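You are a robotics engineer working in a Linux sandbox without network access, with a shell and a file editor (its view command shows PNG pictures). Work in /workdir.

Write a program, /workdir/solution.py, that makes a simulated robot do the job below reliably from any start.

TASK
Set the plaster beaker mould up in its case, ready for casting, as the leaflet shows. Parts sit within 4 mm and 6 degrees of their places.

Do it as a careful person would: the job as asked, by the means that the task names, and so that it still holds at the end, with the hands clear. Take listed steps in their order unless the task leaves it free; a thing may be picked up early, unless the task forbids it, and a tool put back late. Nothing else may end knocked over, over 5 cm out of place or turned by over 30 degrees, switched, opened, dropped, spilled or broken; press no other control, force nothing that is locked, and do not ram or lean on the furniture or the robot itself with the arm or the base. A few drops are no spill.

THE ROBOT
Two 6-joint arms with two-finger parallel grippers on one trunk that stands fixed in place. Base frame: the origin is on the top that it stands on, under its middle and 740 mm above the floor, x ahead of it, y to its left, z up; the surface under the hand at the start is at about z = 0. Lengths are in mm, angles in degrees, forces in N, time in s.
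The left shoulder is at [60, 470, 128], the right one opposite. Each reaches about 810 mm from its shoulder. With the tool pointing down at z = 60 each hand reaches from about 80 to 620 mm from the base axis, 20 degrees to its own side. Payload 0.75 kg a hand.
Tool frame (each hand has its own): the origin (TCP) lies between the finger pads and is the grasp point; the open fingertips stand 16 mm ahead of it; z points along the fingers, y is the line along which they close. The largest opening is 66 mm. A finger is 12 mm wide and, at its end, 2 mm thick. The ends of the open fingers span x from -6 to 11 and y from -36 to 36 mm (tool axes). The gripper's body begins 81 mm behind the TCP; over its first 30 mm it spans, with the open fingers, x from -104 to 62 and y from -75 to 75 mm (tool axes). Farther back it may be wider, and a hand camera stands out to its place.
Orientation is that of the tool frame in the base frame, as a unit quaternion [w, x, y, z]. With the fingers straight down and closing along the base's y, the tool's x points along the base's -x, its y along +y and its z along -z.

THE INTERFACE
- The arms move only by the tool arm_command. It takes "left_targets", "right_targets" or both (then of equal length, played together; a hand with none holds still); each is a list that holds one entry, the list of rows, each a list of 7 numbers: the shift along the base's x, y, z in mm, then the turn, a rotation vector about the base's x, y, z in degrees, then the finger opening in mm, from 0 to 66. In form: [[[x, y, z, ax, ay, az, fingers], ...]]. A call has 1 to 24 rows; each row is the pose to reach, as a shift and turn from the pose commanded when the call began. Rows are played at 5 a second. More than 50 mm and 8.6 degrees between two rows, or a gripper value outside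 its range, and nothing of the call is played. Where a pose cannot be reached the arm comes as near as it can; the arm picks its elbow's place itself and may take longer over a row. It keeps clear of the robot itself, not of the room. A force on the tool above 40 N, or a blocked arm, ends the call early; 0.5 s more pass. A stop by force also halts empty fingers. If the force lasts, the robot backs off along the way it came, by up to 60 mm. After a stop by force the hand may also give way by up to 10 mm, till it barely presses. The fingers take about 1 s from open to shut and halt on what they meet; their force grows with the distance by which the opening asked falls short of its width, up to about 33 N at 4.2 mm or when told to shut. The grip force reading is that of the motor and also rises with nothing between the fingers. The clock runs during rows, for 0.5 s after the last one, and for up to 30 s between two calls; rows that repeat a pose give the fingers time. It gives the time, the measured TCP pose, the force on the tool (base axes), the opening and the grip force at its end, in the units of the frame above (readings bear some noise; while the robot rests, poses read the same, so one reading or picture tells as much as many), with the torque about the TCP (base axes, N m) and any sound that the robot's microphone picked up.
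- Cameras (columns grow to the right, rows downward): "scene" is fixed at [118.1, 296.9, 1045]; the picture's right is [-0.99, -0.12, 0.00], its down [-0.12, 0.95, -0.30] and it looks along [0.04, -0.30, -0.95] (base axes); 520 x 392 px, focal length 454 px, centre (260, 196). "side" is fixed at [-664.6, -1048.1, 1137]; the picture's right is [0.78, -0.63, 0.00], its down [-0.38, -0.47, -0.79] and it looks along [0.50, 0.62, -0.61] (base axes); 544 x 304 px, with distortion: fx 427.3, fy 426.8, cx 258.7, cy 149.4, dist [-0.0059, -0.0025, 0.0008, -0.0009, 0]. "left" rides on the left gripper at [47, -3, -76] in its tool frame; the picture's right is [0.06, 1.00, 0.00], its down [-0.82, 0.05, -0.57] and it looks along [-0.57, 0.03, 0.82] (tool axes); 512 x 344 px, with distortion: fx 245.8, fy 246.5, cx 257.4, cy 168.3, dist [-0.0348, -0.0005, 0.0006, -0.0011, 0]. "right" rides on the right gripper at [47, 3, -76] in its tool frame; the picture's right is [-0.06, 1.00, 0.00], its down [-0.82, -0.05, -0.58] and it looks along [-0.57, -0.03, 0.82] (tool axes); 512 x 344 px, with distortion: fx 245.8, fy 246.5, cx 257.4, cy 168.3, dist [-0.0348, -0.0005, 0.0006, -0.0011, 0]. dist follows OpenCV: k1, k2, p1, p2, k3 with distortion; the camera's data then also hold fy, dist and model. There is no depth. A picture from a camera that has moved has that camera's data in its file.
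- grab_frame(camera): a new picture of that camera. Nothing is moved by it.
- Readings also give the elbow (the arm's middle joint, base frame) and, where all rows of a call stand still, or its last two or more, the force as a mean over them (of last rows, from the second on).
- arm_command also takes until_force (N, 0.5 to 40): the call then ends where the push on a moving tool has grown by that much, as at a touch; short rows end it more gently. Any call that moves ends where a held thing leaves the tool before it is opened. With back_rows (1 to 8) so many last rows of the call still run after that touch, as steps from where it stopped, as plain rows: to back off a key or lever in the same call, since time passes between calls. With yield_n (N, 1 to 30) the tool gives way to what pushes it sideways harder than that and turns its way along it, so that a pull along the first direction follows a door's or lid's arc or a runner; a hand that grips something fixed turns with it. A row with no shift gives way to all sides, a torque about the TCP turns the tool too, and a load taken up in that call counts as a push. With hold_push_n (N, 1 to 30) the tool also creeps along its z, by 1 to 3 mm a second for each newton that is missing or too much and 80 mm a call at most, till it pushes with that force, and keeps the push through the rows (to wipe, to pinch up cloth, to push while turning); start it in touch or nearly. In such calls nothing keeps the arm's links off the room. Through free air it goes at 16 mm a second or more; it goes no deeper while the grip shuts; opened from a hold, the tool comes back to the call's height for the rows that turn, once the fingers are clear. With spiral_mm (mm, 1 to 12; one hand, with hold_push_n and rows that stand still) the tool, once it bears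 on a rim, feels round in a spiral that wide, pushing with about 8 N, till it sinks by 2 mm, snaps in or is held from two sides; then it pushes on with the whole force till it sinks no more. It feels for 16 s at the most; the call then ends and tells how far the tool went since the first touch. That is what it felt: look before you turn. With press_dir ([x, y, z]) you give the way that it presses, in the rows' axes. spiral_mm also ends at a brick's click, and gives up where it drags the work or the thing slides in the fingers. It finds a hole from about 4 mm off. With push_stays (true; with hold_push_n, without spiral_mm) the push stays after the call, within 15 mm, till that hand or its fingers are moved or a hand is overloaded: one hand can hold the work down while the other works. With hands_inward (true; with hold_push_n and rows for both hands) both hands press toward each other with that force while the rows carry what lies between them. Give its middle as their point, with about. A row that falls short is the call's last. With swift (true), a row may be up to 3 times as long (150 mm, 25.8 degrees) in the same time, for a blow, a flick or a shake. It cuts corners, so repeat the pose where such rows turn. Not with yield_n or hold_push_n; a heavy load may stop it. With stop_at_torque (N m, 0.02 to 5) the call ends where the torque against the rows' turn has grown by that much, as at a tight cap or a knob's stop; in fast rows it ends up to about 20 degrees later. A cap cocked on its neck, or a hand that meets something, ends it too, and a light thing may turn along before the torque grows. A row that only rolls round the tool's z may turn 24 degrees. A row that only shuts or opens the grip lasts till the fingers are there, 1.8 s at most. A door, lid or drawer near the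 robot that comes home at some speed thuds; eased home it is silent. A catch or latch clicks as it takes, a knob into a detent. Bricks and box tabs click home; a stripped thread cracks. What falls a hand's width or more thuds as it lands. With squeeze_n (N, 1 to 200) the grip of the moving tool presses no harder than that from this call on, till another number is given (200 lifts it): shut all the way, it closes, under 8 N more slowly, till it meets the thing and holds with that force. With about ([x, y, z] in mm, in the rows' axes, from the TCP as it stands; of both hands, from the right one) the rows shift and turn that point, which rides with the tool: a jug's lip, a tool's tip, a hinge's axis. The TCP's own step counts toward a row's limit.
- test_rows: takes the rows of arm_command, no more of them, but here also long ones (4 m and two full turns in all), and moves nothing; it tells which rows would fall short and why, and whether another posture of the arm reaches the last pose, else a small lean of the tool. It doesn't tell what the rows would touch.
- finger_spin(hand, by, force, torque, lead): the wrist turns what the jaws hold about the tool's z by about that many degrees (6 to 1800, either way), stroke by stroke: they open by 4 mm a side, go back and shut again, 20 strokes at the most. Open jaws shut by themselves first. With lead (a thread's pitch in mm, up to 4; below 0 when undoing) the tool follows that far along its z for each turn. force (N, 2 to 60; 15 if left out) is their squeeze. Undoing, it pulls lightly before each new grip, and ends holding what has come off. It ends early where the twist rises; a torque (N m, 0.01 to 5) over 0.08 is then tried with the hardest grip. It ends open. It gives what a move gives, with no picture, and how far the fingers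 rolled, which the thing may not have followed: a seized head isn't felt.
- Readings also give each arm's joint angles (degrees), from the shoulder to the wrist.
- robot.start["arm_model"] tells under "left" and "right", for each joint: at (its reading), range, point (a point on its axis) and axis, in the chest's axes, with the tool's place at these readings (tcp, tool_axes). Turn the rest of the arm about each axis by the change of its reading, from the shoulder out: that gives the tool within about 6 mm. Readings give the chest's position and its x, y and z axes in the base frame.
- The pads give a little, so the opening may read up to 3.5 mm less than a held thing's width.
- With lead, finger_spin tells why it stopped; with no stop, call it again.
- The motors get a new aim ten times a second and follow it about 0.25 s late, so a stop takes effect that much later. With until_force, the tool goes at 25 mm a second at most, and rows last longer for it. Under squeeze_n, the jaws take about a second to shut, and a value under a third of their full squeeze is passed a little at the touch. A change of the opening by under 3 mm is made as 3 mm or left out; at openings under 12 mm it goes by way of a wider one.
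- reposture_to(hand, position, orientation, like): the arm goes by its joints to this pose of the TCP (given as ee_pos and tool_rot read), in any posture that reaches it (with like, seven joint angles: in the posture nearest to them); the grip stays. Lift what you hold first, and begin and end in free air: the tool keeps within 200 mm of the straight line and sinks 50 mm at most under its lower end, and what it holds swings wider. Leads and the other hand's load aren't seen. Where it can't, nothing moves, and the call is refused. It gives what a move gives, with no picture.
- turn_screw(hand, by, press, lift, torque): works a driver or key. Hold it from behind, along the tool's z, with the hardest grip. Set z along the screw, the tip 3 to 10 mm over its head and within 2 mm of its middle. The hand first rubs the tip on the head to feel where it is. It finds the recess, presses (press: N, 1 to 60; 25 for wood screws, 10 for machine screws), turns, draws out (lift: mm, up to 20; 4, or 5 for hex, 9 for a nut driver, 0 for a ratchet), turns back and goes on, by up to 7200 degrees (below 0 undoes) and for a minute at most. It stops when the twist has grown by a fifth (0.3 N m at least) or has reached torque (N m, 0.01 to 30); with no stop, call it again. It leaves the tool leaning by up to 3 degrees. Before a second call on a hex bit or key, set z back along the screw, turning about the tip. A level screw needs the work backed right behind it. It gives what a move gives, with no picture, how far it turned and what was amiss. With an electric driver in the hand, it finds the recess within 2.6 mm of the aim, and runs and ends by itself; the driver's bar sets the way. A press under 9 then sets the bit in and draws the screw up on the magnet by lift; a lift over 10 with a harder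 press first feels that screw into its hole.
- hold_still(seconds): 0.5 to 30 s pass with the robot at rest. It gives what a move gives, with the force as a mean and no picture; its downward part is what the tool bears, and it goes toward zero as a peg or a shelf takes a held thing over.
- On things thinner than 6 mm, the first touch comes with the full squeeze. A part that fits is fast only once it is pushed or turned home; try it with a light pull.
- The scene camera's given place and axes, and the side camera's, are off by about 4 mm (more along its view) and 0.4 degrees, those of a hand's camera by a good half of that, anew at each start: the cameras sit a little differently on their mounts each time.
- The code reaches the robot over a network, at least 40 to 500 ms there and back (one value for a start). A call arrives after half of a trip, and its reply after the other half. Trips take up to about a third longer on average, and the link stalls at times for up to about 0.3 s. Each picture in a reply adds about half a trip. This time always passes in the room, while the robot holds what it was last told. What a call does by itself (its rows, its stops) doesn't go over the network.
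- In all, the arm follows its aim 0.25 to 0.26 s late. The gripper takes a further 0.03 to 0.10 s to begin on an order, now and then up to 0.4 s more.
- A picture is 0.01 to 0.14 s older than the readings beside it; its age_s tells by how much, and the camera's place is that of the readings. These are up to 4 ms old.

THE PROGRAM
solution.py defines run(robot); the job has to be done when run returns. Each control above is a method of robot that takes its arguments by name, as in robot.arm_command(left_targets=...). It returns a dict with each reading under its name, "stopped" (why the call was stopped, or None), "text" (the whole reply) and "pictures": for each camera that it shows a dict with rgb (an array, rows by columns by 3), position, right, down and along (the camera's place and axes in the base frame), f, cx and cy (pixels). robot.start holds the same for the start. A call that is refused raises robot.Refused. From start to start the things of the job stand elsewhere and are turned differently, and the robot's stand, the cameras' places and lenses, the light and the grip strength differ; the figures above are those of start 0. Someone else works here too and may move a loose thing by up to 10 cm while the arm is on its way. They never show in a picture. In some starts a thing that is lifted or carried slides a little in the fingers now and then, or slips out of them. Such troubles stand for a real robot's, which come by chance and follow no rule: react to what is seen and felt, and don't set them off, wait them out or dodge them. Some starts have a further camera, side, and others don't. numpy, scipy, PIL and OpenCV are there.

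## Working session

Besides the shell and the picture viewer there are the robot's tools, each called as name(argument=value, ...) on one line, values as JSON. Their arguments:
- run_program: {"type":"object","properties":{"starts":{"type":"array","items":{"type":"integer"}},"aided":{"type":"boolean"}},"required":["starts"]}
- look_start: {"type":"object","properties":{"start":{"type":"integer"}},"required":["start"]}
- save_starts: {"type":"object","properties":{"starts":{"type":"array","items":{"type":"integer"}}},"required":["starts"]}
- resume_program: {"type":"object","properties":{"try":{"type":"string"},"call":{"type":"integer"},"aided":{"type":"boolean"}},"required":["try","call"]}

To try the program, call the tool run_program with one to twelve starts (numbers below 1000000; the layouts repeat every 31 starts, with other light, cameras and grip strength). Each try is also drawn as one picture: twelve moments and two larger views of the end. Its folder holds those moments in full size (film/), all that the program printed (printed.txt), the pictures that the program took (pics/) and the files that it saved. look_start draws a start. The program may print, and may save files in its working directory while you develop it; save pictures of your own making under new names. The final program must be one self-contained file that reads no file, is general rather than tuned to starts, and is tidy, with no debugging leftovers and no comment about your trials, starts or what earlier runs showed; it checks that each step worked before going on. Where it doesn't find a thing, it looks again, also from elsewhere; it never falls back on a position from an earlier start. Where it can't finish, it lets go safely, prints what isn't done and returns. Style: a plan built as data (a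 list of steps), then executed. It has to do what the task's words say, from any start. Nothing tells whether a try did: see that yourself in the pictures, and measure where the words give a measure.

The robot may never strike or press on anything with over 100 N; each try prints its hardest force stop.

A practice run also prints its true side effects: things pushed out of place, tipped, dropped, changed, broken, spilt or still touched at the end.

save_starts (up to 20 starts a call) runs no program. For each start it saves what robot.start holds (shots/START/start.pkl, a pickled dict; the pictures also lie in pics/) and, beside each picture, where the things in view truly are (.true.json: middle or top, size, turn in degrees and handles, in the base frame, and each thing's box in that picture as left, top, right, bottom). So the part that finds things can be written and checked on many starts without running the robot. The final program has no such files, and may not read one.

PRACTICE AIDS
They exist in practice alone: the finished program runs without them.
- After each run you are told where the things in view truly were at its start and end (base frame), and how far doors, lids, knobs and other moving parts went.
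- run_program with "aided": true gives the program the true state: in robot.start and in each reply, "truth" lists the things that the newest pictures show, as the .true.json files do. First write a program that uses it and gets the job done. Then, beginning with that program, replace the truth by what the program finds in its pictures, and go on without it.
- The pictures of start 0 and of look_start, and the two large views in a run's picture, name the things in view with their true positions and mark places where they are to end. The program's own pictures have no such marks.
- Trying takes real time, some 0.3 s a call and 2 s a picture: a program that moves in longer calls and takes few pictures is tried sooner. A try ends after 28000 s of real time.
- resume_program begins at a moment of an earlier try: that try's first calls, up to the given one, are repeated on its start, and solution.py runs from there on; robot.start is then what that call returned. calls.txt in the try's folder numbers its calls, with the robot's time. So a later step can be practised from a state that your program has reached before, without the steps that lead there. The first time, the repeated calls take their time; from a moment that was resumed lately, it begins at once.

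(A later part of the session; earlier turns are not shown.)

```bash
cd /workdir && ls -la . src w runs && cat src/a_geometry.py
```

```text
.:
total 40
drwxr-xr-x  8 agent agent 4096 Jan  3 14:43 .
drwxr-xr-x 22 root  root  4096 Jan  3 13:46 ..
drwxr-xr-x  2 agent agent 4096 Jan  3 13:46 pics
drwxr-xr-x 16 agent agent 4096 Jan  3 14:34 runs
drwxr-xr-x 42 agent agent 4096 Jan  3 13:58 shots
-rw-r--r--  1 agent agent 6522 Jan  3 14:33 solution.py
drwxr-xr-x  2 agent agent 4096 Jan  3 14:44 src
drwxr-xr-x  3 agent agent 4096 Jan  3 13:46 start0
drwxr-xr-x  2 agent agent 4096 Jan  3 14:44 w

runs:
total 64
drwxr-xr-x 16 agent agent 4096 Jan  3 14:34 .
drwxr-xr-x  8 agent agent 4096 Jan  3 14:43 ..
drwxr-xr-x  3 agent agent 4096 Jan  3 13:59 003_start3
drwxr-xr-x  4 agent agent 4096 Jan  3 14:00 004_start0
drwxr-xr-x  4 agent agent 4096 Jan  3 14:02 005_start9
drwxr-xr-x  4 agent agent 4096 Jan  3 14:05 006_start20
drwxr-xr-x  4 agent agent 4096 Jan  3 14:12 007_start1
drwxr-xr-x  4 agent agent 4096 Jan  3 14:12 007_start10
drwxr-xr-x  4 agent agent 4096 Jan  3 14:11 007_start15
drwxr-xr-x  4 agent agent 4096 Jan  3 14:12 007_start5
drwxr-xr-x  4 agent agent 4096 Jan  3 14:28 008_start0
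drwxr-xr-x  4 agent agent 4096 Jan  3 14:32 009_start0
drwxr-xr-x  4 agent agent 4096 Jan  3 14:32 009_start1
drwxr-xr-x  4 agent agent 4096 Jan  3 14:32 009_start5
drwxr-xr-x  4 agent agent 4096 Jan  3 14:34 010_start0
drwxr-xr-x  4 agent agent 4096 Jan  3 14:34 010_start7

src:
total 56
drwxr-xr-x 2 agent agent  4096 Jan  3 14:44 .
drwxr-xr-x 8 agent agent  4096 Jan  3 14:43 ..
-rw-r--r-- 1 agent agent 10008 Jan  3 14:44 a_geometry.py
-rw-r--r-- 1 agent agent 16092 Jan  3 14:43 b_vision.py
-rw-r--r-- 1 agent agent 16943 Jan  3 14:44 c_world.py

w:
total 7444
drwxr-xr-x 2 agent agent    4096 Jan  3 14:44 .
drwxr-xr-x 8 agent agent    4096 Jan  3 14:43 ..
-rw-r--r-- 1 agent agent    6202 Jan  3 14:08 Ts20.pkl
-rw-r--r-- 1 agent agent 2233144 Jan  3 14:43 a.png
-rw-r--r-- 1 agent agent 1669669 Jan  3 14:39 b.png
-rw-r--r-- 1 agent agent  904463 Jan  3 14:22 ba.pkl
-rw-r--r-- 1 agent agent    5129 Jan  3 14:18 ba.py
-rw-r--r-- 1 agent agent    3688 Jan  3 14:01 base.py
-rw-r--r-- 1 agent agent 2665011 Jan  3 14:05 c.png
-rw-r--r-- 1 agent agent    1883 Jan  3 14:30 ctl.py
-rw-r--r-- 1 agent agent    1145 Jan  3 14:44 lib.py
-rw-r--r-- 1 agent agent    1176 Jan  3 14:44 o0.txt
-rw-r--r-- 1 agent agent    1176 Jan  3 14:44 o1.txt
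-rw-r--r-- 1 agent agent    1398 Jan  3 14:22 par.json
-rw-r--r-- 1 agent agent     457 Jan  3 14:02 sheet.py
-rw-r--r-- 1 agent agent     698 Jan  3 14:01 t1.py
-rw-r--r-- 1 agent agent     405 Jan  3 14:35 t10.py
-rw-r--r-- 1 agent agent    1347 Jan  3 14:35 t11.py
-rw-r--r-- 1 agent agent     728 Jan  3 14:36 t12.py
-rw-r--r-- 1 agent agent    3222 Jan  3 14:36 t13.py
-rw-r--r-- 1 agent agent    1334 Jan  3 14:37 t14.py
-rw-r--r-- 1 agent agent     430 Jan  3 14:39 t15.py
-rw-r--r-- 1 agent agent    1737 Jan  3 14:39 t16.py
-rw-r--r-- 1 agent agent    1396 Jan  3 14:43 t17.py
-rw-r--r-- 1 agent agent     921 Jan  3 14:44 t18.py
-rw-r--r-- 1 agent agent     503 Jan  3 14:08 t2.py
-rw-r--r-- 1 agent agent     758 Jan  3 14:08 t3.py
-rw-r--r-- 1 agent agent     604 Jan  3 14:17 t4.py
-rw-r--r-- 1 agent agent     288 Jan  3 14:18 t5.py
-rw-r--r-- 1 agent agent    1077 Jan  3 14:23 t6.py
-rw-r--r-- 1 agent agent    2780 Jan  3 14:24 t7.py
-rw-r--r-- 1 agent agent    1419 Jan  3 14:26 t8.py
-rw-r--r-- 1 agent agent    1598 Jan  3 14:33 t9.py
-rw-r--r-- 1 agent agent     893 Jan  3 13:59 tab.py
-rw-r--r-- 1 agent agent   11134 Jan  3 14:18 vis.py
"""Sets the plaster beaker mould up in its case, as its leaflet shows.

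The parts are found by fitting their shapes to the cameras' pictures. One Kalman
filter keeps their poses together with the errors of both arms and all cameras,
so that a part can be brought to its place more finely than the arms read.
Lengths are in mm and angles in degrees; a pose is a 4 x 4 matrix, and a twist
is a shift followed by a rotation vector.
"""
import itertools
from dataclasses import dataclass

import cv2
import numpy as np
from scipy.spatial.transform import Rotation

RADIAN = np.pi / 180


class Setback(Exception):
    """Something is not as expected; the step is to be taken up afresh."""


# ---------------------------------------------------------------- poses

def shift(x=0.0, y=0.0, z=0.0):
    pose = np.eye(4)
    pose[:3, 3] = x, y, z
    return pose


def turn(axis, angle):
    pose = np.eye(4)
    i, j = {'x': (1, 2), 'y': (2, 0), 'z': (0, 1)}[axis]
    pose[i, i] = pose[j, j] = np.cos(angle * RADIAN)
    pose[j, i] = np.sin(angle * RADIAN)
    pose[i, j] = -pose[j, i]
    return pose


def standing(x, y, yaw, z=0.0):
    return shift(x, y, z) @ turn('z', yaw)


def pose_from(rotation, position):
    pose = shift(*position)
    pose[:3, :3] = rotation
    return pose


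def from_twist(twist):
    return pose_from(cv2.Rodrigues(np.asarray(twist[3:], float) * RADIAN)[0], twist[:3])


def to_twist(pose):
    return np.r_[pose[:3, 3], Rotation.from_matrix(pose[:3, :3]).as_rotvec(degrees=True)]


def inverse(pose):
    return pose_from(pose[:3, :3].T, -pose[:3, :3].T @ pose[:3, 3])


def carry(pose, points):
    return np.asarray(points) @ pose[:3, :3].T + pose[:3, 3]


def adjoint(pose):
    """Matrix that rewrites a small twist from this pose's frame into its parent's."""
    matrix = np.zeros((6, 6))
    x, y, z = pose[:3, 3] * RADIAN
    matrix[:3, :3] = matrix[3:, 3:] = pose[:3, :3]
    matrix[:3, 3:] = np.array([[0, -z, y], [z, 0, -x], [-y, x, 0]]) @ pose[:3, :3]
    return matrix


def yaw_of(pose):
    return np.arctan2(pose[1, 0], pose[0, 0]) / RADIAN


def lean_of(pose):
    return np.arccos(np.clip(pose[2, 2], -1, 1)) / RADIAN


def unit(vectors):
    return vectors / np.maximum(np.linalg.norm(vectors, axis=-1, keepdims=True), 1e-9)


def ramp(value, low, high):
    return np.clip((value - low) / (high - low), 0, 1)


# ---------------------------------------------------------------- shapes

class Shape:
    """A solid of quads, lofted through rings of points that run anticlockwise.

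    A loft that ends on its first ring is a tube; any other gets two lids.
    """

    def __init__(self, *lofts):
        corners, quads = [], []
        for loft in lofts:
            tube = np.array_equal(loft[0], loft[-1])
            rings = np.array(loft[:-1] if tube else loft, float)
            count, size = rings.shape[:2]
            index = sum(map(len, corners)) + np.arange(count * size).reshape(count, size)
            corners.append(rings.reshape(-1, 3))
            for i in range(len(loft) - 1):
                low, high = index[i], index[(i + 1) % count]
                quads += zip(low, np.roll(low, -1), np.roll(high, -1), high)
            if not tube:
                for lid in (index[-1], index[0, ::-1]):
                    quads += [(lid[k], lid[k + 1], lid[-2 - k], lid[-1 - k]) for k in range(size // 2 - 1)]
        self.corners, self.quads = np.vstack(corners), np.array(quads)
        self.triangles = np.vstack([self.quads[:, [0, 1, 2]], self.quads[:, [0, 2, 3]]])
        a, b, c, d = self.corners[self.quads.T]
        self.normals = unit(np.cross(c - a, d - b))
        face = {(quad[k - 1], quad[k]): f for f, quad in enumerate(quads) for k in range(4)}
        edges = np.array([(i, j, f, face[j, i]) for (i, j), f in face.items() if i < j])
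        flatness = (self.normals[edges[:, 2]] * self.normals[edges[:, 3]]).sum(1)
        self.edges = edges[flatness < 0.9999]
        self.sharp = flatness[flatness < 0.9999] < 0.8
        self.low, self.high = self.corners.min(0), self.corners.max(0)
        self.skeleton = self._skeleton()

    def _skeleton(self):
        """Points some mm apart along the creases, for judging clearances."""
        ends = self.corners[self.edges[self.sharp, :2]]
        points = [np.linspace(a, b, 2 + int(np.linalg.norm(b - a) / 14)) for a, b in ends]
        points = np.vstack([self.corners, *points])
        return points[np.unique(np.round(points / 7), axis=0, return_index=True)[1]]


def ring(outline, z):
    return np.c_[outline, np.full(len(outline), z)]


def arc(radius, start, end, count):
    angles = np.linspace(start, end, count) * RADIAN
    return radius * np.c_[np.cos(angles), np.sin(angles)]


def circle(radius, count=32):
    return arc(radius, 0, 360, count + 1)[:-1]


def oblong(x0, x1, y0, y1):
    return np.array([[x1, y0], [x1, y1], [x0, y1], [x0, y0]], float)


def square(half):
    return oblong(-half, half, -half, half)


def rounded_square(half, radius):
    centres = oblong(-1, 1, -1, 1)[[1, 2, 3, 0]] * (half - radius)
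    return np.vstack([centre + arc(radius, 90 * k, 90 * k + 90, 6) for k, centre in enumerate(centres)])


def block(x0, x1, y0, y1, z0, z1):
    return [ring(oblong(x0, x1, y0, y1), z) for z in (z0, z1)]


def turned(profile, centre=(0, 0), count=32):
    return [ring(circle(radius, count) + centre, z) for radius, z in profile]


def side_section(outer, cavity):
    return np.vstack([np.linspace((-outer, -outer), (outer, -outer), 9), arc(cavity, -45, -135, 9)])


def collar_section():
    notch = np.vstack([(47.5, 0), arc(20.5, 0, -180, 17), (-47.5, 0)])
    return np.vstack([np.c_[notch[::-1, 0], np.full(len(notch), -47.5)], notch])


def case_loft():
    def wall(inset, z):
        return ring(rounded_square(87.7 - inset, 4 - inset), z)

    def pocket(z):
        return ring(rounded_square(POCKET, 0.02), z)

    recess = arc(17.4, 7.5, 352.5, 24)
    quarter = arc(2.9, 0, 90, 5)
    return ([wall(2.9 - x, 2.9 - y) for x, y in quarter[::-2]]
            + [wall(2.9 - x, RIM - 2.9 + y) for x, y in quarter]
            + [pocket(RIM), pocket(FLOOR), ring(recess, FLOOR), ring(recess, FLOOR - 9)])


@dataclass(frozen=True, eq=False)
class Kind:
    """A kind of thing. The origin of a mould part lies on the mould's axis, at its bottom."""
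    name: str
    shape: Shape
    paint: str            # its colour class in a picture
    top: np.ndarray       # outline of its top face
    base: np.ndarray      # outline of a section low down
    period: int           # the turn after which it looks the same; 0 if it is round


RIM, FLOOR, POCKET = 62.0, 27.0, 53.0
SHOULDER_HEIGHT, SIDE_HEIGHT, COLLAR_HEIGHT, PEG_HEIGHT, SPIGOT_HEIGHT = 65.3, 84.7, 24.0, 8.0, 13.2

CASE = Kind('case', Shape(case_loft()), 'plaster', ring(square(86), RIM), ring(square(86), 2), 90)
FOOT = Kind('foot piece',
            Shape(turned([(15, 0), (15, 8), (25.2, 8), (25.2, 21), (19.2, 21), (19.2, 26)])),
            'plaster', ring(circle(25), 21), ring(circle(25), 8), 0)
SIDE = Kind('side piece',
            Shape([ring(side_section(*size), z) for *size, z in
                   [(51.7, 25.6, 0), (51.7, 31.15, 65.3), (47.5, 31.151, 65.3), (47.5, 32.8, 84.7)]],
                  *[turned([(5.15, 84.69), (2.7, 90.8)], (x, -39.9), 12) for x in (-24, 24)]),
            'plaster', ring(side_section(47.5, 32.8), 84.7), ring(side_section(51.7, 25.6), 2), 360)
COLLAR = Kind('collar half', Shape([ring(collar_section(), z) for z in (0, 24)]),
              'plaster', ring(collar_section(), 24), ring(collar_section(), 2), 360)
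BAND_OUTLINE = np.array([(54, -54), (54, -6.5), (83.5, -6.5), (83.5, 6.5), (54, 6.5), (54, 54)])
BAND_OUTLINE = np.vstack([BAND_OUTLINE, -BAND_OUTLINE])
BAND = Kind('band',
            Shape([ring(square(half), z) for half, z in [(53.8, 0), (53.8, 32), (48.8, 32), (48.8, 0), (53.8, 0)]],
                  block(53.8, 83.4, -6.5, 6.5, 9.4, 31.2), block(-83.4, -53.8, -6.5, 6.5, 9.4, 31.2)),
            'blue', ring(BAND_OUTLINE, 32), ring(BAND_OUTLINE, 12), 180)
CUP = Kind('filling cup',
           Shape(turned([(18.5, 0), (18.8, 13.2), (25.1, 13.2), (28.7, 50), (25.2, 50),
                         (23.1, 21.6), (16.4, 15.7), (16.4, 0), (18.5, 0)])),
           'red', ring(circle(28.7), 50), ring(circle(25), 14), 0)
LEAFLET_FACE = np.array([(213, -97, 0), (213, 79, 251), (-213, 79, 251), (-213, -97, 0)], float)
LEAFLET = Kind('leaflet', Shape([LEAFLET_FACE + (0, 3, 0), LEAFLET_FACE]),
               'plaster', LEAFLET_FACE, LEAFLET_FACE, 360)

# The robot, as far as it hides or may touch things. A finger is given from its inner tip face.
FINGER_SECTIONS = [(-79, -22, 22, 5, 31), (-58, -29, 30, 4.5, 31), (-43, -28, 31, 4, 29), (-31, -21, 21.5, 3.5, 24),
                   (-19, -16, 17, 2.5, 18), (0, -9.5, 13, 0.8, 10), (18.8, -3, 9, -0.6, 2.2)]
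FINGERS = {side: Shape([ring(oblong(x0, x1, *sorted((side * y0, side * y1))), z)
                        for z, x0, x1, y0, y1 in FINGER_SECTIONS]) for side in (-1, 1)}
FINGER_TIP = shift(2.5, 0, 16)
FINGER_EDGE = np.array([(15.5, 16.82, -19.2), (7.7, 1.09, 18.4), (7.45, 0.08, 16.1), (-1.6, 0, 16), (-16, 3.96, -24.2)])
GRIPPER_BLOCKS = [(-27, 24, -78, 78, -107, -78), (24, 63, -14, 14, -102, -74), (-112, -30, -24, 24, -146, -97),
                  (-38, 34, -32, 32, -235, -105)]
GRIPPER = [Shape(block(*size)) for size in GRIPPER_BLOCKS]
FOREARM = Shape(block(-30, 30, -36, 36, -30, 300))
UPPER_ARM = [Shape(block(-22, 22, -30, 30, 0, 330)), Shape(block(0, 85, -48, 48, 250, 335))]
ARM_BASE = [Shape(block(*size)) for size in [(-100, 100, -45, 45, -128, -106), (-45, 45, -100, 100, -128, -106),
                                             (-78, 78, -78, 78, -128, -106), (-190, 60, -58, 58, -128, -50),
                                             (-48, 48, -55, 55, -50, 40)]]
MAST = [(Shape(block(-48, 48, -48, 48, 0, 60)), np.eye(4)),
        (Shape(block(-32, 32, -32, 32, 0, 500)), shift(0, 0, 60) @ turn('y', -21))]
DOWN = turn('y', 180)
```

```bash
cd /workdir && cat src/b_vision.py
```

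```text
# ---------------------------------------------------------------- pictures

def read_at(image, pixels, outside=0.0):
    pixels = np.atleast_2d(pixels).astype(np.float32)
    grid = pixels if pixels.ndim == 3 else pixels[None]
    values = cv2.remap(image, grid, None, cv2.INTER_LINEAR, borderValue=(outside,) * 3)
    return values if pixels.ndim == 3 else values[0]


def blur(image, sigma):
    return cv2.GaussianBlur(image, (0, 0), sigma)


def camera_pose(picture):
    axes = np.array([picture['right'], picture['down'], picture['along']]).T
    return pose_from(Rotation.from_matrix(axes).as_matrix(), picture['position'])


class View:
    """An undistorted picture. Its paint maps are 1 on a colour class and -1 on the green table."""

    def __init__(self, picture):
        self.focal = np.array([picture['f'], picture.get('fy', picture['f'])])
        self.centre = np.array([picture['cx'], picture['cy']]) - 0.5
        rgb = np.ascontiguousarray(picture['rgb'], np.float32)
        self.size = np.array(rgb.shape[1::-1])
        if picture.get('dist') is not None:
            lens = np.array([[self.focal[0], 0, self.centre[0]], [0, self.focal[1], self.centre[1]], [0, 0, 1]])
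            maps = cv2.initUndistortRectifyMap(lens, np.array(picture['dist'], float), None, lens,
                                               rgb.shape[1::-1], cv2.CV_32FC1)
            rgb = np.clip(cv2.remap(rgb, *maps, cv2.INTER_CUBIC, borderMode=cv2.BORDER_REPLICATE), 0, 255)
        self.rgb = blur(rgb, 0.7)
        red, green, blue = np.log(blur(rgb, 1.0) + 6).transpose(2, 0, 1)
        greenness, warmth, light = green - (red + blue) / 2, red - blue, (red + green + blue) / 3
        on_table = (greenness > 0.07) & (abs(warmth) < 0.25) & (light > 3.7)
        table_green, table_light = ((np.median(greenness[on_table]), np.median(light[on_table]))
                                    if on_table.mean() > 0.03 else (0.11, 4.2))
        blueness = ramp(-warmth, 0.22, 0.42)
        redness = ramp(warmth, 0.35, 0.6) * ramp(-greenness, 0.05, 0.15)
        plain = (1 - blueness) * (1 - redness)
        table = plain * ramp(greenness - table_green, -0.062, -0.028) * ramp(table_light - light, -0.6, -0.4)
        plaster = plain * (1 - table) * ramp(light - table_light, -0.3, 0.0)
        self.paint = {'plaster': plaster - table, 'blue': blueness - table, 'red': redness - table,
                      'black': ramp(table_light - light, -0.3, 0.8) * 2 - 1}
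        self.glow = {'plaster': plaster * ramp(light, table_light - 0.3, np.percentile(light, 99.5)),
                     'blue': blueness, 'red': redness}
        for maps in (self.paint, self.glow):
            maps.update({name: image.astype(np.float32) for name, image in maps.items()})
        self._ridges = None

    def project(self, points):
        return points[..., :2] / np.maximum(points[..., 2:], 1) * self.focal + self.centre

    def rays(self, pixels):
        return np.c_[(pixels - self.centre) / self.focal, np.ones(len(pixels))]

    def shows(self, pixels, margin=4):
        return ((pixels > margin) & (pixels < self.size - 1 - margin)).all(-1)

    def ridges(self):
        """Edge strength from 0 to 1, for eight directions of the edge's normal."""
        if self._ridges is None:
            gx, gy = (cv2.Sobel(self.rgb, cv2.CV_32F, *order, ksize=3) / 8 for order in ((1, 0), (0, 1)))
            xx, xy, yy = (gx * gx).mean(2), (gx * gy).mean(2), (gy * gy).mean(2)
            along = [c * c * xx + 2 * c * s * xy + s * s * yy for c, s in arc(1, 0, 157.5, 8).tolist()]
            self._ridges = [ramp(np.sqrt(np.maximum(7 * a - 6 * (xx + yy), 0)), 1, 7) for a in along]
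        return self._ridges

    def nearest_edge(self, pixels, normals, reach):
        """Offset along each normal of the likeliest edge within reach, and its strength."""
        steps = np.arange(-reach - 1.5, reach + 1.51, 0.5)
        line = pixels[:, None] + normals[:, None] * steps[:, None]
        across = normals[:, None, ::-1] * (-1.2, 1.2)
        profile = (read_at(self.rgb, line - across) + read_at(self.rgb, line) + read_at(self.rgb, line + across)) / 3
        slope = np.linalg.norm(profile[:, 2:] - profile[:, :-2], axis=2) / 1.73
        slope *= self.shows(line[:, 1:-1], 1.5)
        before, at, after = slope[:, :-2], slope[:, 1:-1], slope[:, 2:]
        merit = (at >= before) * (at > after) * np.sqrt(at) * np.exp(-0.5 * (steps[2:-2] / (0.6 * reach)) ** 2)
        best = np.arange(len(pixels)), merit.argmax(1)
        bend = np.minimum(before[best] - 2 * at[best] + after[best], -1e-6)
        fine = 0.25 * np.clip((before[best] - after[best]) / bend, -1, 1)
        return steps[2:-2][best[1]] + fine, at[best] * (merit[best] > 0)


class Blockers:
    """The faces that solids turn to a camera, for telling what they hide."""

    def __init__(self, solids):
        self.solids = []
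        for shape, pose in solids:
            faces = carry(pose, shape.corners)[shape.triangles]
            normals = np.cross(faces[:, 1] - faces[:, 0], faces[:, 2] - faces[:, 0])
            depths = (normals * faces[:, 0]).sum(1)
            front = (depths < -1e-6) & (faces[:, :, 2].max(1) > 5)
            if front.any():
                faces = faces[front]
                flat = faces[:, :, :2] / np.maximum(faces[:, :, 2:], 0.01)
                sides = np.cross(faces, np.roll(faces, -1, 1)).transpose(1, 2, 0).astype(np.float32)
                self.solids.append((flat.min((0, 1)), flat.max((0, 1)), sides, normals[front], depths[front]))

    def hide(self, points):
        rays = points / points[:, 2:]
        hidden = np.zeros(len(points), bool)
        for low, high, sides, normals, depths in self.solids:
            near = np.flatnonzero(~hidden & ((rays[:, :2] >= low) & (rays[:, :2] <= high)).all(1))
            ray, face = np.nonzero((rays[near].astype(np.float32) @ sides <= 0).all(0))
            ray = near[ray]
            depth = depths[face] / np.minimum((rays[ray] * normals[face]).sum(1), -1e-9)
            hidden[ray[depth < points[ray, 2] - 1]] = True
        return hidden


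@dataclass(frozen=True)
class Match:
    """How well a thing's edges lie on a picture."""
    samples: int = 0
    sharp: float = 0.0      # share of the samples that lie on an edge
    filled: float = 0.0     # from -1 (table inside its outline) to 1 (its own colour)

    @property
    def seen(self):
        return self.samples >= 25

    @property
    def good(self):
        return self.seen and self.sharp > 0.42 and self.filled > 0.2

    @property
    def bad(self):
        return self.seen and (self.sharp < 0.3 or self.filled < -0.1)


class Edges:
    """Points along the edges of one thing that a camera should see, in the thing's frame."""

    def __init__(self, view, paint, points, tangents, outer):
        self.view, self.paint, self.points, self.tangents, self.outer = view, paint, points, tangents, outer

    @classmethod
    def of_shape(cls, view, kind, pose, blockers):
        shape = kind.shape
        corners = carry(pose, shape.corners)
        front = (shape.normals @ pose[:3, :3].T * corners[shape.quads[:, 0]]).sum(1) < 0
        left, right = front[shape.edges[:, 2]], front[shape.edges[:, 3]]
        chosen = ((left != right) | (shape.sharp & left)) & (corners[shape.edges[:, :2], 2].min(1) > 10)
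        ends = np.where(left[:, None], shape.edges[:, :2], shape.edges[:, 1::-1])[chosen]
        pixels = view.project(corners)
        lengths = np.minimum(np.linalg.norm(pixels[ends[:, 1]] - pixels[ends[:, 0]], axis=1), 900)
        run = np.r_[0, np.cumsum(lengths)]
        marks = np.arange(0.5, run[-1], np.clip(run[-1] / 250, 2, 5))
        edge = np.searchsorted(run, marks) - 1
        start, end = shape.corners[ends[edge].T]
        points = start + (end - start) * ((marks - run[edge]) / lengths[edge])[:, None]
        keep = view.shows(view.project(carry(pose, points)))
        keep[keep] = ~blockers.hide(carry(pose, points[keep]))
        edges = cls(view, kind.paint, points[keep], unit(end - start)[keep], (left != right)[chosen][edge][keep])
        pixels, normals = edges.project(pose)
        edges.outer &= ~blockers.hide(view.rays(pixels + 2.5 * normals) * 5000)
        return edges

    @classmethod
    def of_fingers(cls, view, opening):
        points, tangents = [], []
        for side in (-1, 1):
            line = (FINGER_EDGE + (0, opening / 2, 0)) * (1, side, 1)
            for i, first, last, count in ((0, 0.35, 0.95, 14), (2, 0.15, 0.85, 6), (3, 0.06, 0.8, 16)):
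                points += list(line[i] + np.linspace(first, last, count)[:, None] * (line[i + 1] - line[i]))
                tangents += [unit(line[i + 1] - line[i]) * side] * count
        return cls(view, 'black', np.array(points), np.array(tangents), np.ones(len(points), bool))

    def project(self, pose):
        """Pixels and outward normals, with the thing at this pose before the camera."""
        pixels = self.view.project(carry(pose, self.points))
        along = unit(self.view.project(carry(pose, self.points + 0.1 * self.tangents)) - pixels)
        return pixels, along[:, ::-1] * (-1, 1)

    def equations(self, pose, reach):
        """Normal equations for the twist of the thing that brings its edges onto the picture's."""
        pixels, normals = self.project(pose)
        offsets, strengths = self.view.nearest_edge(pixels, normals, reach)
        points = carry(pose, self.points)
        gain = normals * self.view.focal / points[:, 2:]
        gain = np.c_[gain, -(gain * points[:, :2]).sum(1) / points[:, 2]] @ pose[:3, :3]
        rows = np.c_[gain, np.cross(self.points, gain) * RADIAN]
        weights = np.minimum(strengths / 10, 1) ** 2 / (1 + (4 * offsets / reach) ** 2) / (reach / 2) ** 2
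        return rows.T @ (rows * weights[:, None]), rows.T @ (weights * offsets)

    def match(self, pose):
        if len(self.points) == 0:
            return Match()
        pixels, normals = self.project(pose)
        offsets, strengths = self.view.nearest_edge(pixels, normals, 2.5)
        weights = np.where(self.outer, 1, 0.5)
        inside = read_at(self.view.paint[self.paint], pixels - 1.5 * normals)
        return Match(len(pixels), np.average((abs(offsets) < 1) * ramp(strengths, 1, 3), weights=weights),
                     np.average(inside, weights=weights))


def seek(view, sighted, covariance, frame):
    """The twist, in a frame given before the camera, that best lays some edges onto the picture.

    It draws twists from the covariance and narrows the draw round the best of them.
    """
    rng = np.random.default_rng(0)
    points = np.vstack([carry(inverse(frame) @ pose, edges.points) for edges, pose in sighted])
    normals = np.vstack([edges.project(pose)[1] for edges, pose in sighted])
    paints = np.concatenate([np.where(edges.outer, edges.paint, '') for edges, _ in sighted])
    some = rng.permutation(len(points))[:220]
    points, normals, paints = points[some], normals[some], paints[some]
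    directions = np.round(np.arctan2(normals[:, 1], normals[:, 0]) * 8 / np.pi).astype(int) % 8
    covariance = covariance + 1e-6 * np.eye(6)
    mean, spread = np.zeros(6), 1.7 * covariance
    for count, width in ((2500, 5), (700, 4), (500, 3), (400, 2), (400, 1.3)):
        twists = mean + rng.standard_normal((count, 6)) @ np.linalg.cholesky(spread).T
        twists[0] = mean
        moved = points @ Rotation.from_rotvec(twists[:, 3:], degrees=True).as_matrix().transpose(0, 2, 1)
        pixels = view.project(carry(frame, moved + twists[:, None, :3]))
        score = -0.004 * (twists @ np.linalg.inv(covariance) * twists).sum(1)
        for k in np.unique(directions):
            ridge = blur(cv2.dilate(view.ridges()[k], None), width)
            score += read_at(ridge, pixels[:, directions == k], 0.1).sum(1) / len(points)
        for paint in set(paints) - {''}:
            image, own = blur(view.paint[paint], 0.7 * width), paints == paint
            inside, outside = (read_at(image, pixels[:, own] + k * width * normals[own]) for k in (-1, 1))
            score += 0.5 * (inside - outside).sum(1) / len(points)
        best = twists[np.argsort(-score)[:20]]
        mean, spread = best[:5].mean(0), np.cov(best.T) + 0.04 * spread
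    return best[0]


def along_outline(outline, count):
    """Evenly spaced points on an outline, and their outward directions."""
    steps = np.roll(outline, -1, 0) - outline
    lengths = np.linalg.norm(steps, axis=1)
    run = np.r_[0, np.cumsum(lengths)]
    marks = (np.arange(count) + 0.5) * run[-1] / count
    k = np.searchsorted(run, marks) - 1
    normal = unit(np.cross(outline, np.roll(outline, -1, 0)).sum(0))
    return outline[k] + steps[k] * ((marks - run[k]) / lengths[k])[:, None], unit(np.cross(steps[k], normal))


def scan(view, camera, kind, cells, yaws, taken, count):
    """The likeliest poses of a thing standing on the table, with its middle in one of the cells."""
    paint, glow = view.paint[kind.paint] * ~taken, view.glow[kind.paint]
    middle = kind.base.mean(0) * (1, 1, 0)
    margin = 14 if kind is LEAFLET else 3
    (top, top_out), (base, base_out) = along_outline(kind.top, 28), along_outline(kind.base, 14)
    cells = carry(inverse(camera), ring(cells, 0)).astype(np.float32), cells
    probes = np.vstack([top - margin * top_out, base - margin * base_out, top + (margin + 2) * top_out]) - middle
    found = []
    for yaw in yaws:
        offsets = (carry(turn('z', yaw), probes) @ camera[:3, :3]).astype(np.float32)
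        likely = np.flatnonzero(read_at(paint, view.project(cells[0][:, None] + offsets[:42:6])).mean(1) > 0.3)[:30000]
        if len(likely):
            pixels = view.project(cells[0][likely, None] + offsets)
            contrast = (read_at(glow, pixels[:, :28]) - read_at(glow, pixels[:, 42:])) * view.shows(pixels[:, 42:], 0)
            score = read_at(paint, pixels[:, :42]).mean(1) + 1.5 * np.clip(contrast, -0.5, 0.5).mean(1)
            found += [(score[k], *cells[1][likely[k]], yaw) for k in np.argsort(-score)[:150]]
    found, poses = np.array(sorted(found, reverse=True)).reshape(-1, 4), []
    while len(found) and len(poses) < count and found[0, 0] > 0.7:
        _, x, y, yaw = found[0]
        poses.append(standing(x, y, yaw) @ shift(*-middle))
        period = kind.period or 1
        apart = abs((found[:, 3] - yaw + period / 2) % period - period / 2)
        found = found[(np.hypot(found[:, 1] - x, found[:, 2] - y) > 7 * margin) | (apart > 35)]
    return poses


def fit_standing(view, camera, kind, pose, solids):
    """Refines the pose of a thing on the table; gives it with its match."""
    free = np.ix_([0, 1, 5], [0, 1, 5])
    for reaches in ((6, 4, 3), (3, 2, 2)):
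        seen = inverse(camera) @ pose
        edges = Edges.of_shape(view, kind, seen, Blockers(solids + [(kind.shape, seen)]))
        if len(edges.points) < 10:
            return pose, Match(), 0.0
        for reach in reaches:
            matrix, vector = edges.equations(inverse(camera) @ pose, reach)
            pose = pose @ standing(*np.linalg.solve(matrix[free] + 0.05 * np.eye(3), vector[[0, 1, 5]]))
    pixels, normals = edges.project(inverse(camera) @ pose)
    beyond = read_at(view.paint[kind.paint], (pixels + 2.5 * normals)[edges.outer]) if edges.outer.any() else [0]
    return pose, edges.match(inverse(camera) @ pose), -np.mean(beyond)


def silhouette(view, solids):
    mask = np.zeros(view.size[::-1], np.uint8)
    for shape, pose in solids:
        corners = carry(pose, shape.corners)
        pixels = np.clip(view.project(corners), -9999, 9999).round().astype(np.int32)
        for quad in shape.quads[corners[shape.quads, 2].min(1) > 5]:
            cv2.fillConvexPoly(mask, pixels[quad], 1)
    return mask > 0


def gap_to(points, shape, pose):
    """Least distance from the points to the box round a shape; below 0 inside it."""
    beyond = abs(carry(inverse(pose), points) - (shape.low + shape.high) / 2) - (shape.high - shape.low) / 2
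    return (np.linalg.norm(np.maximum(beyond, 0), axis=1) + np.minimum(beyond.max(1), 0)).min()
```

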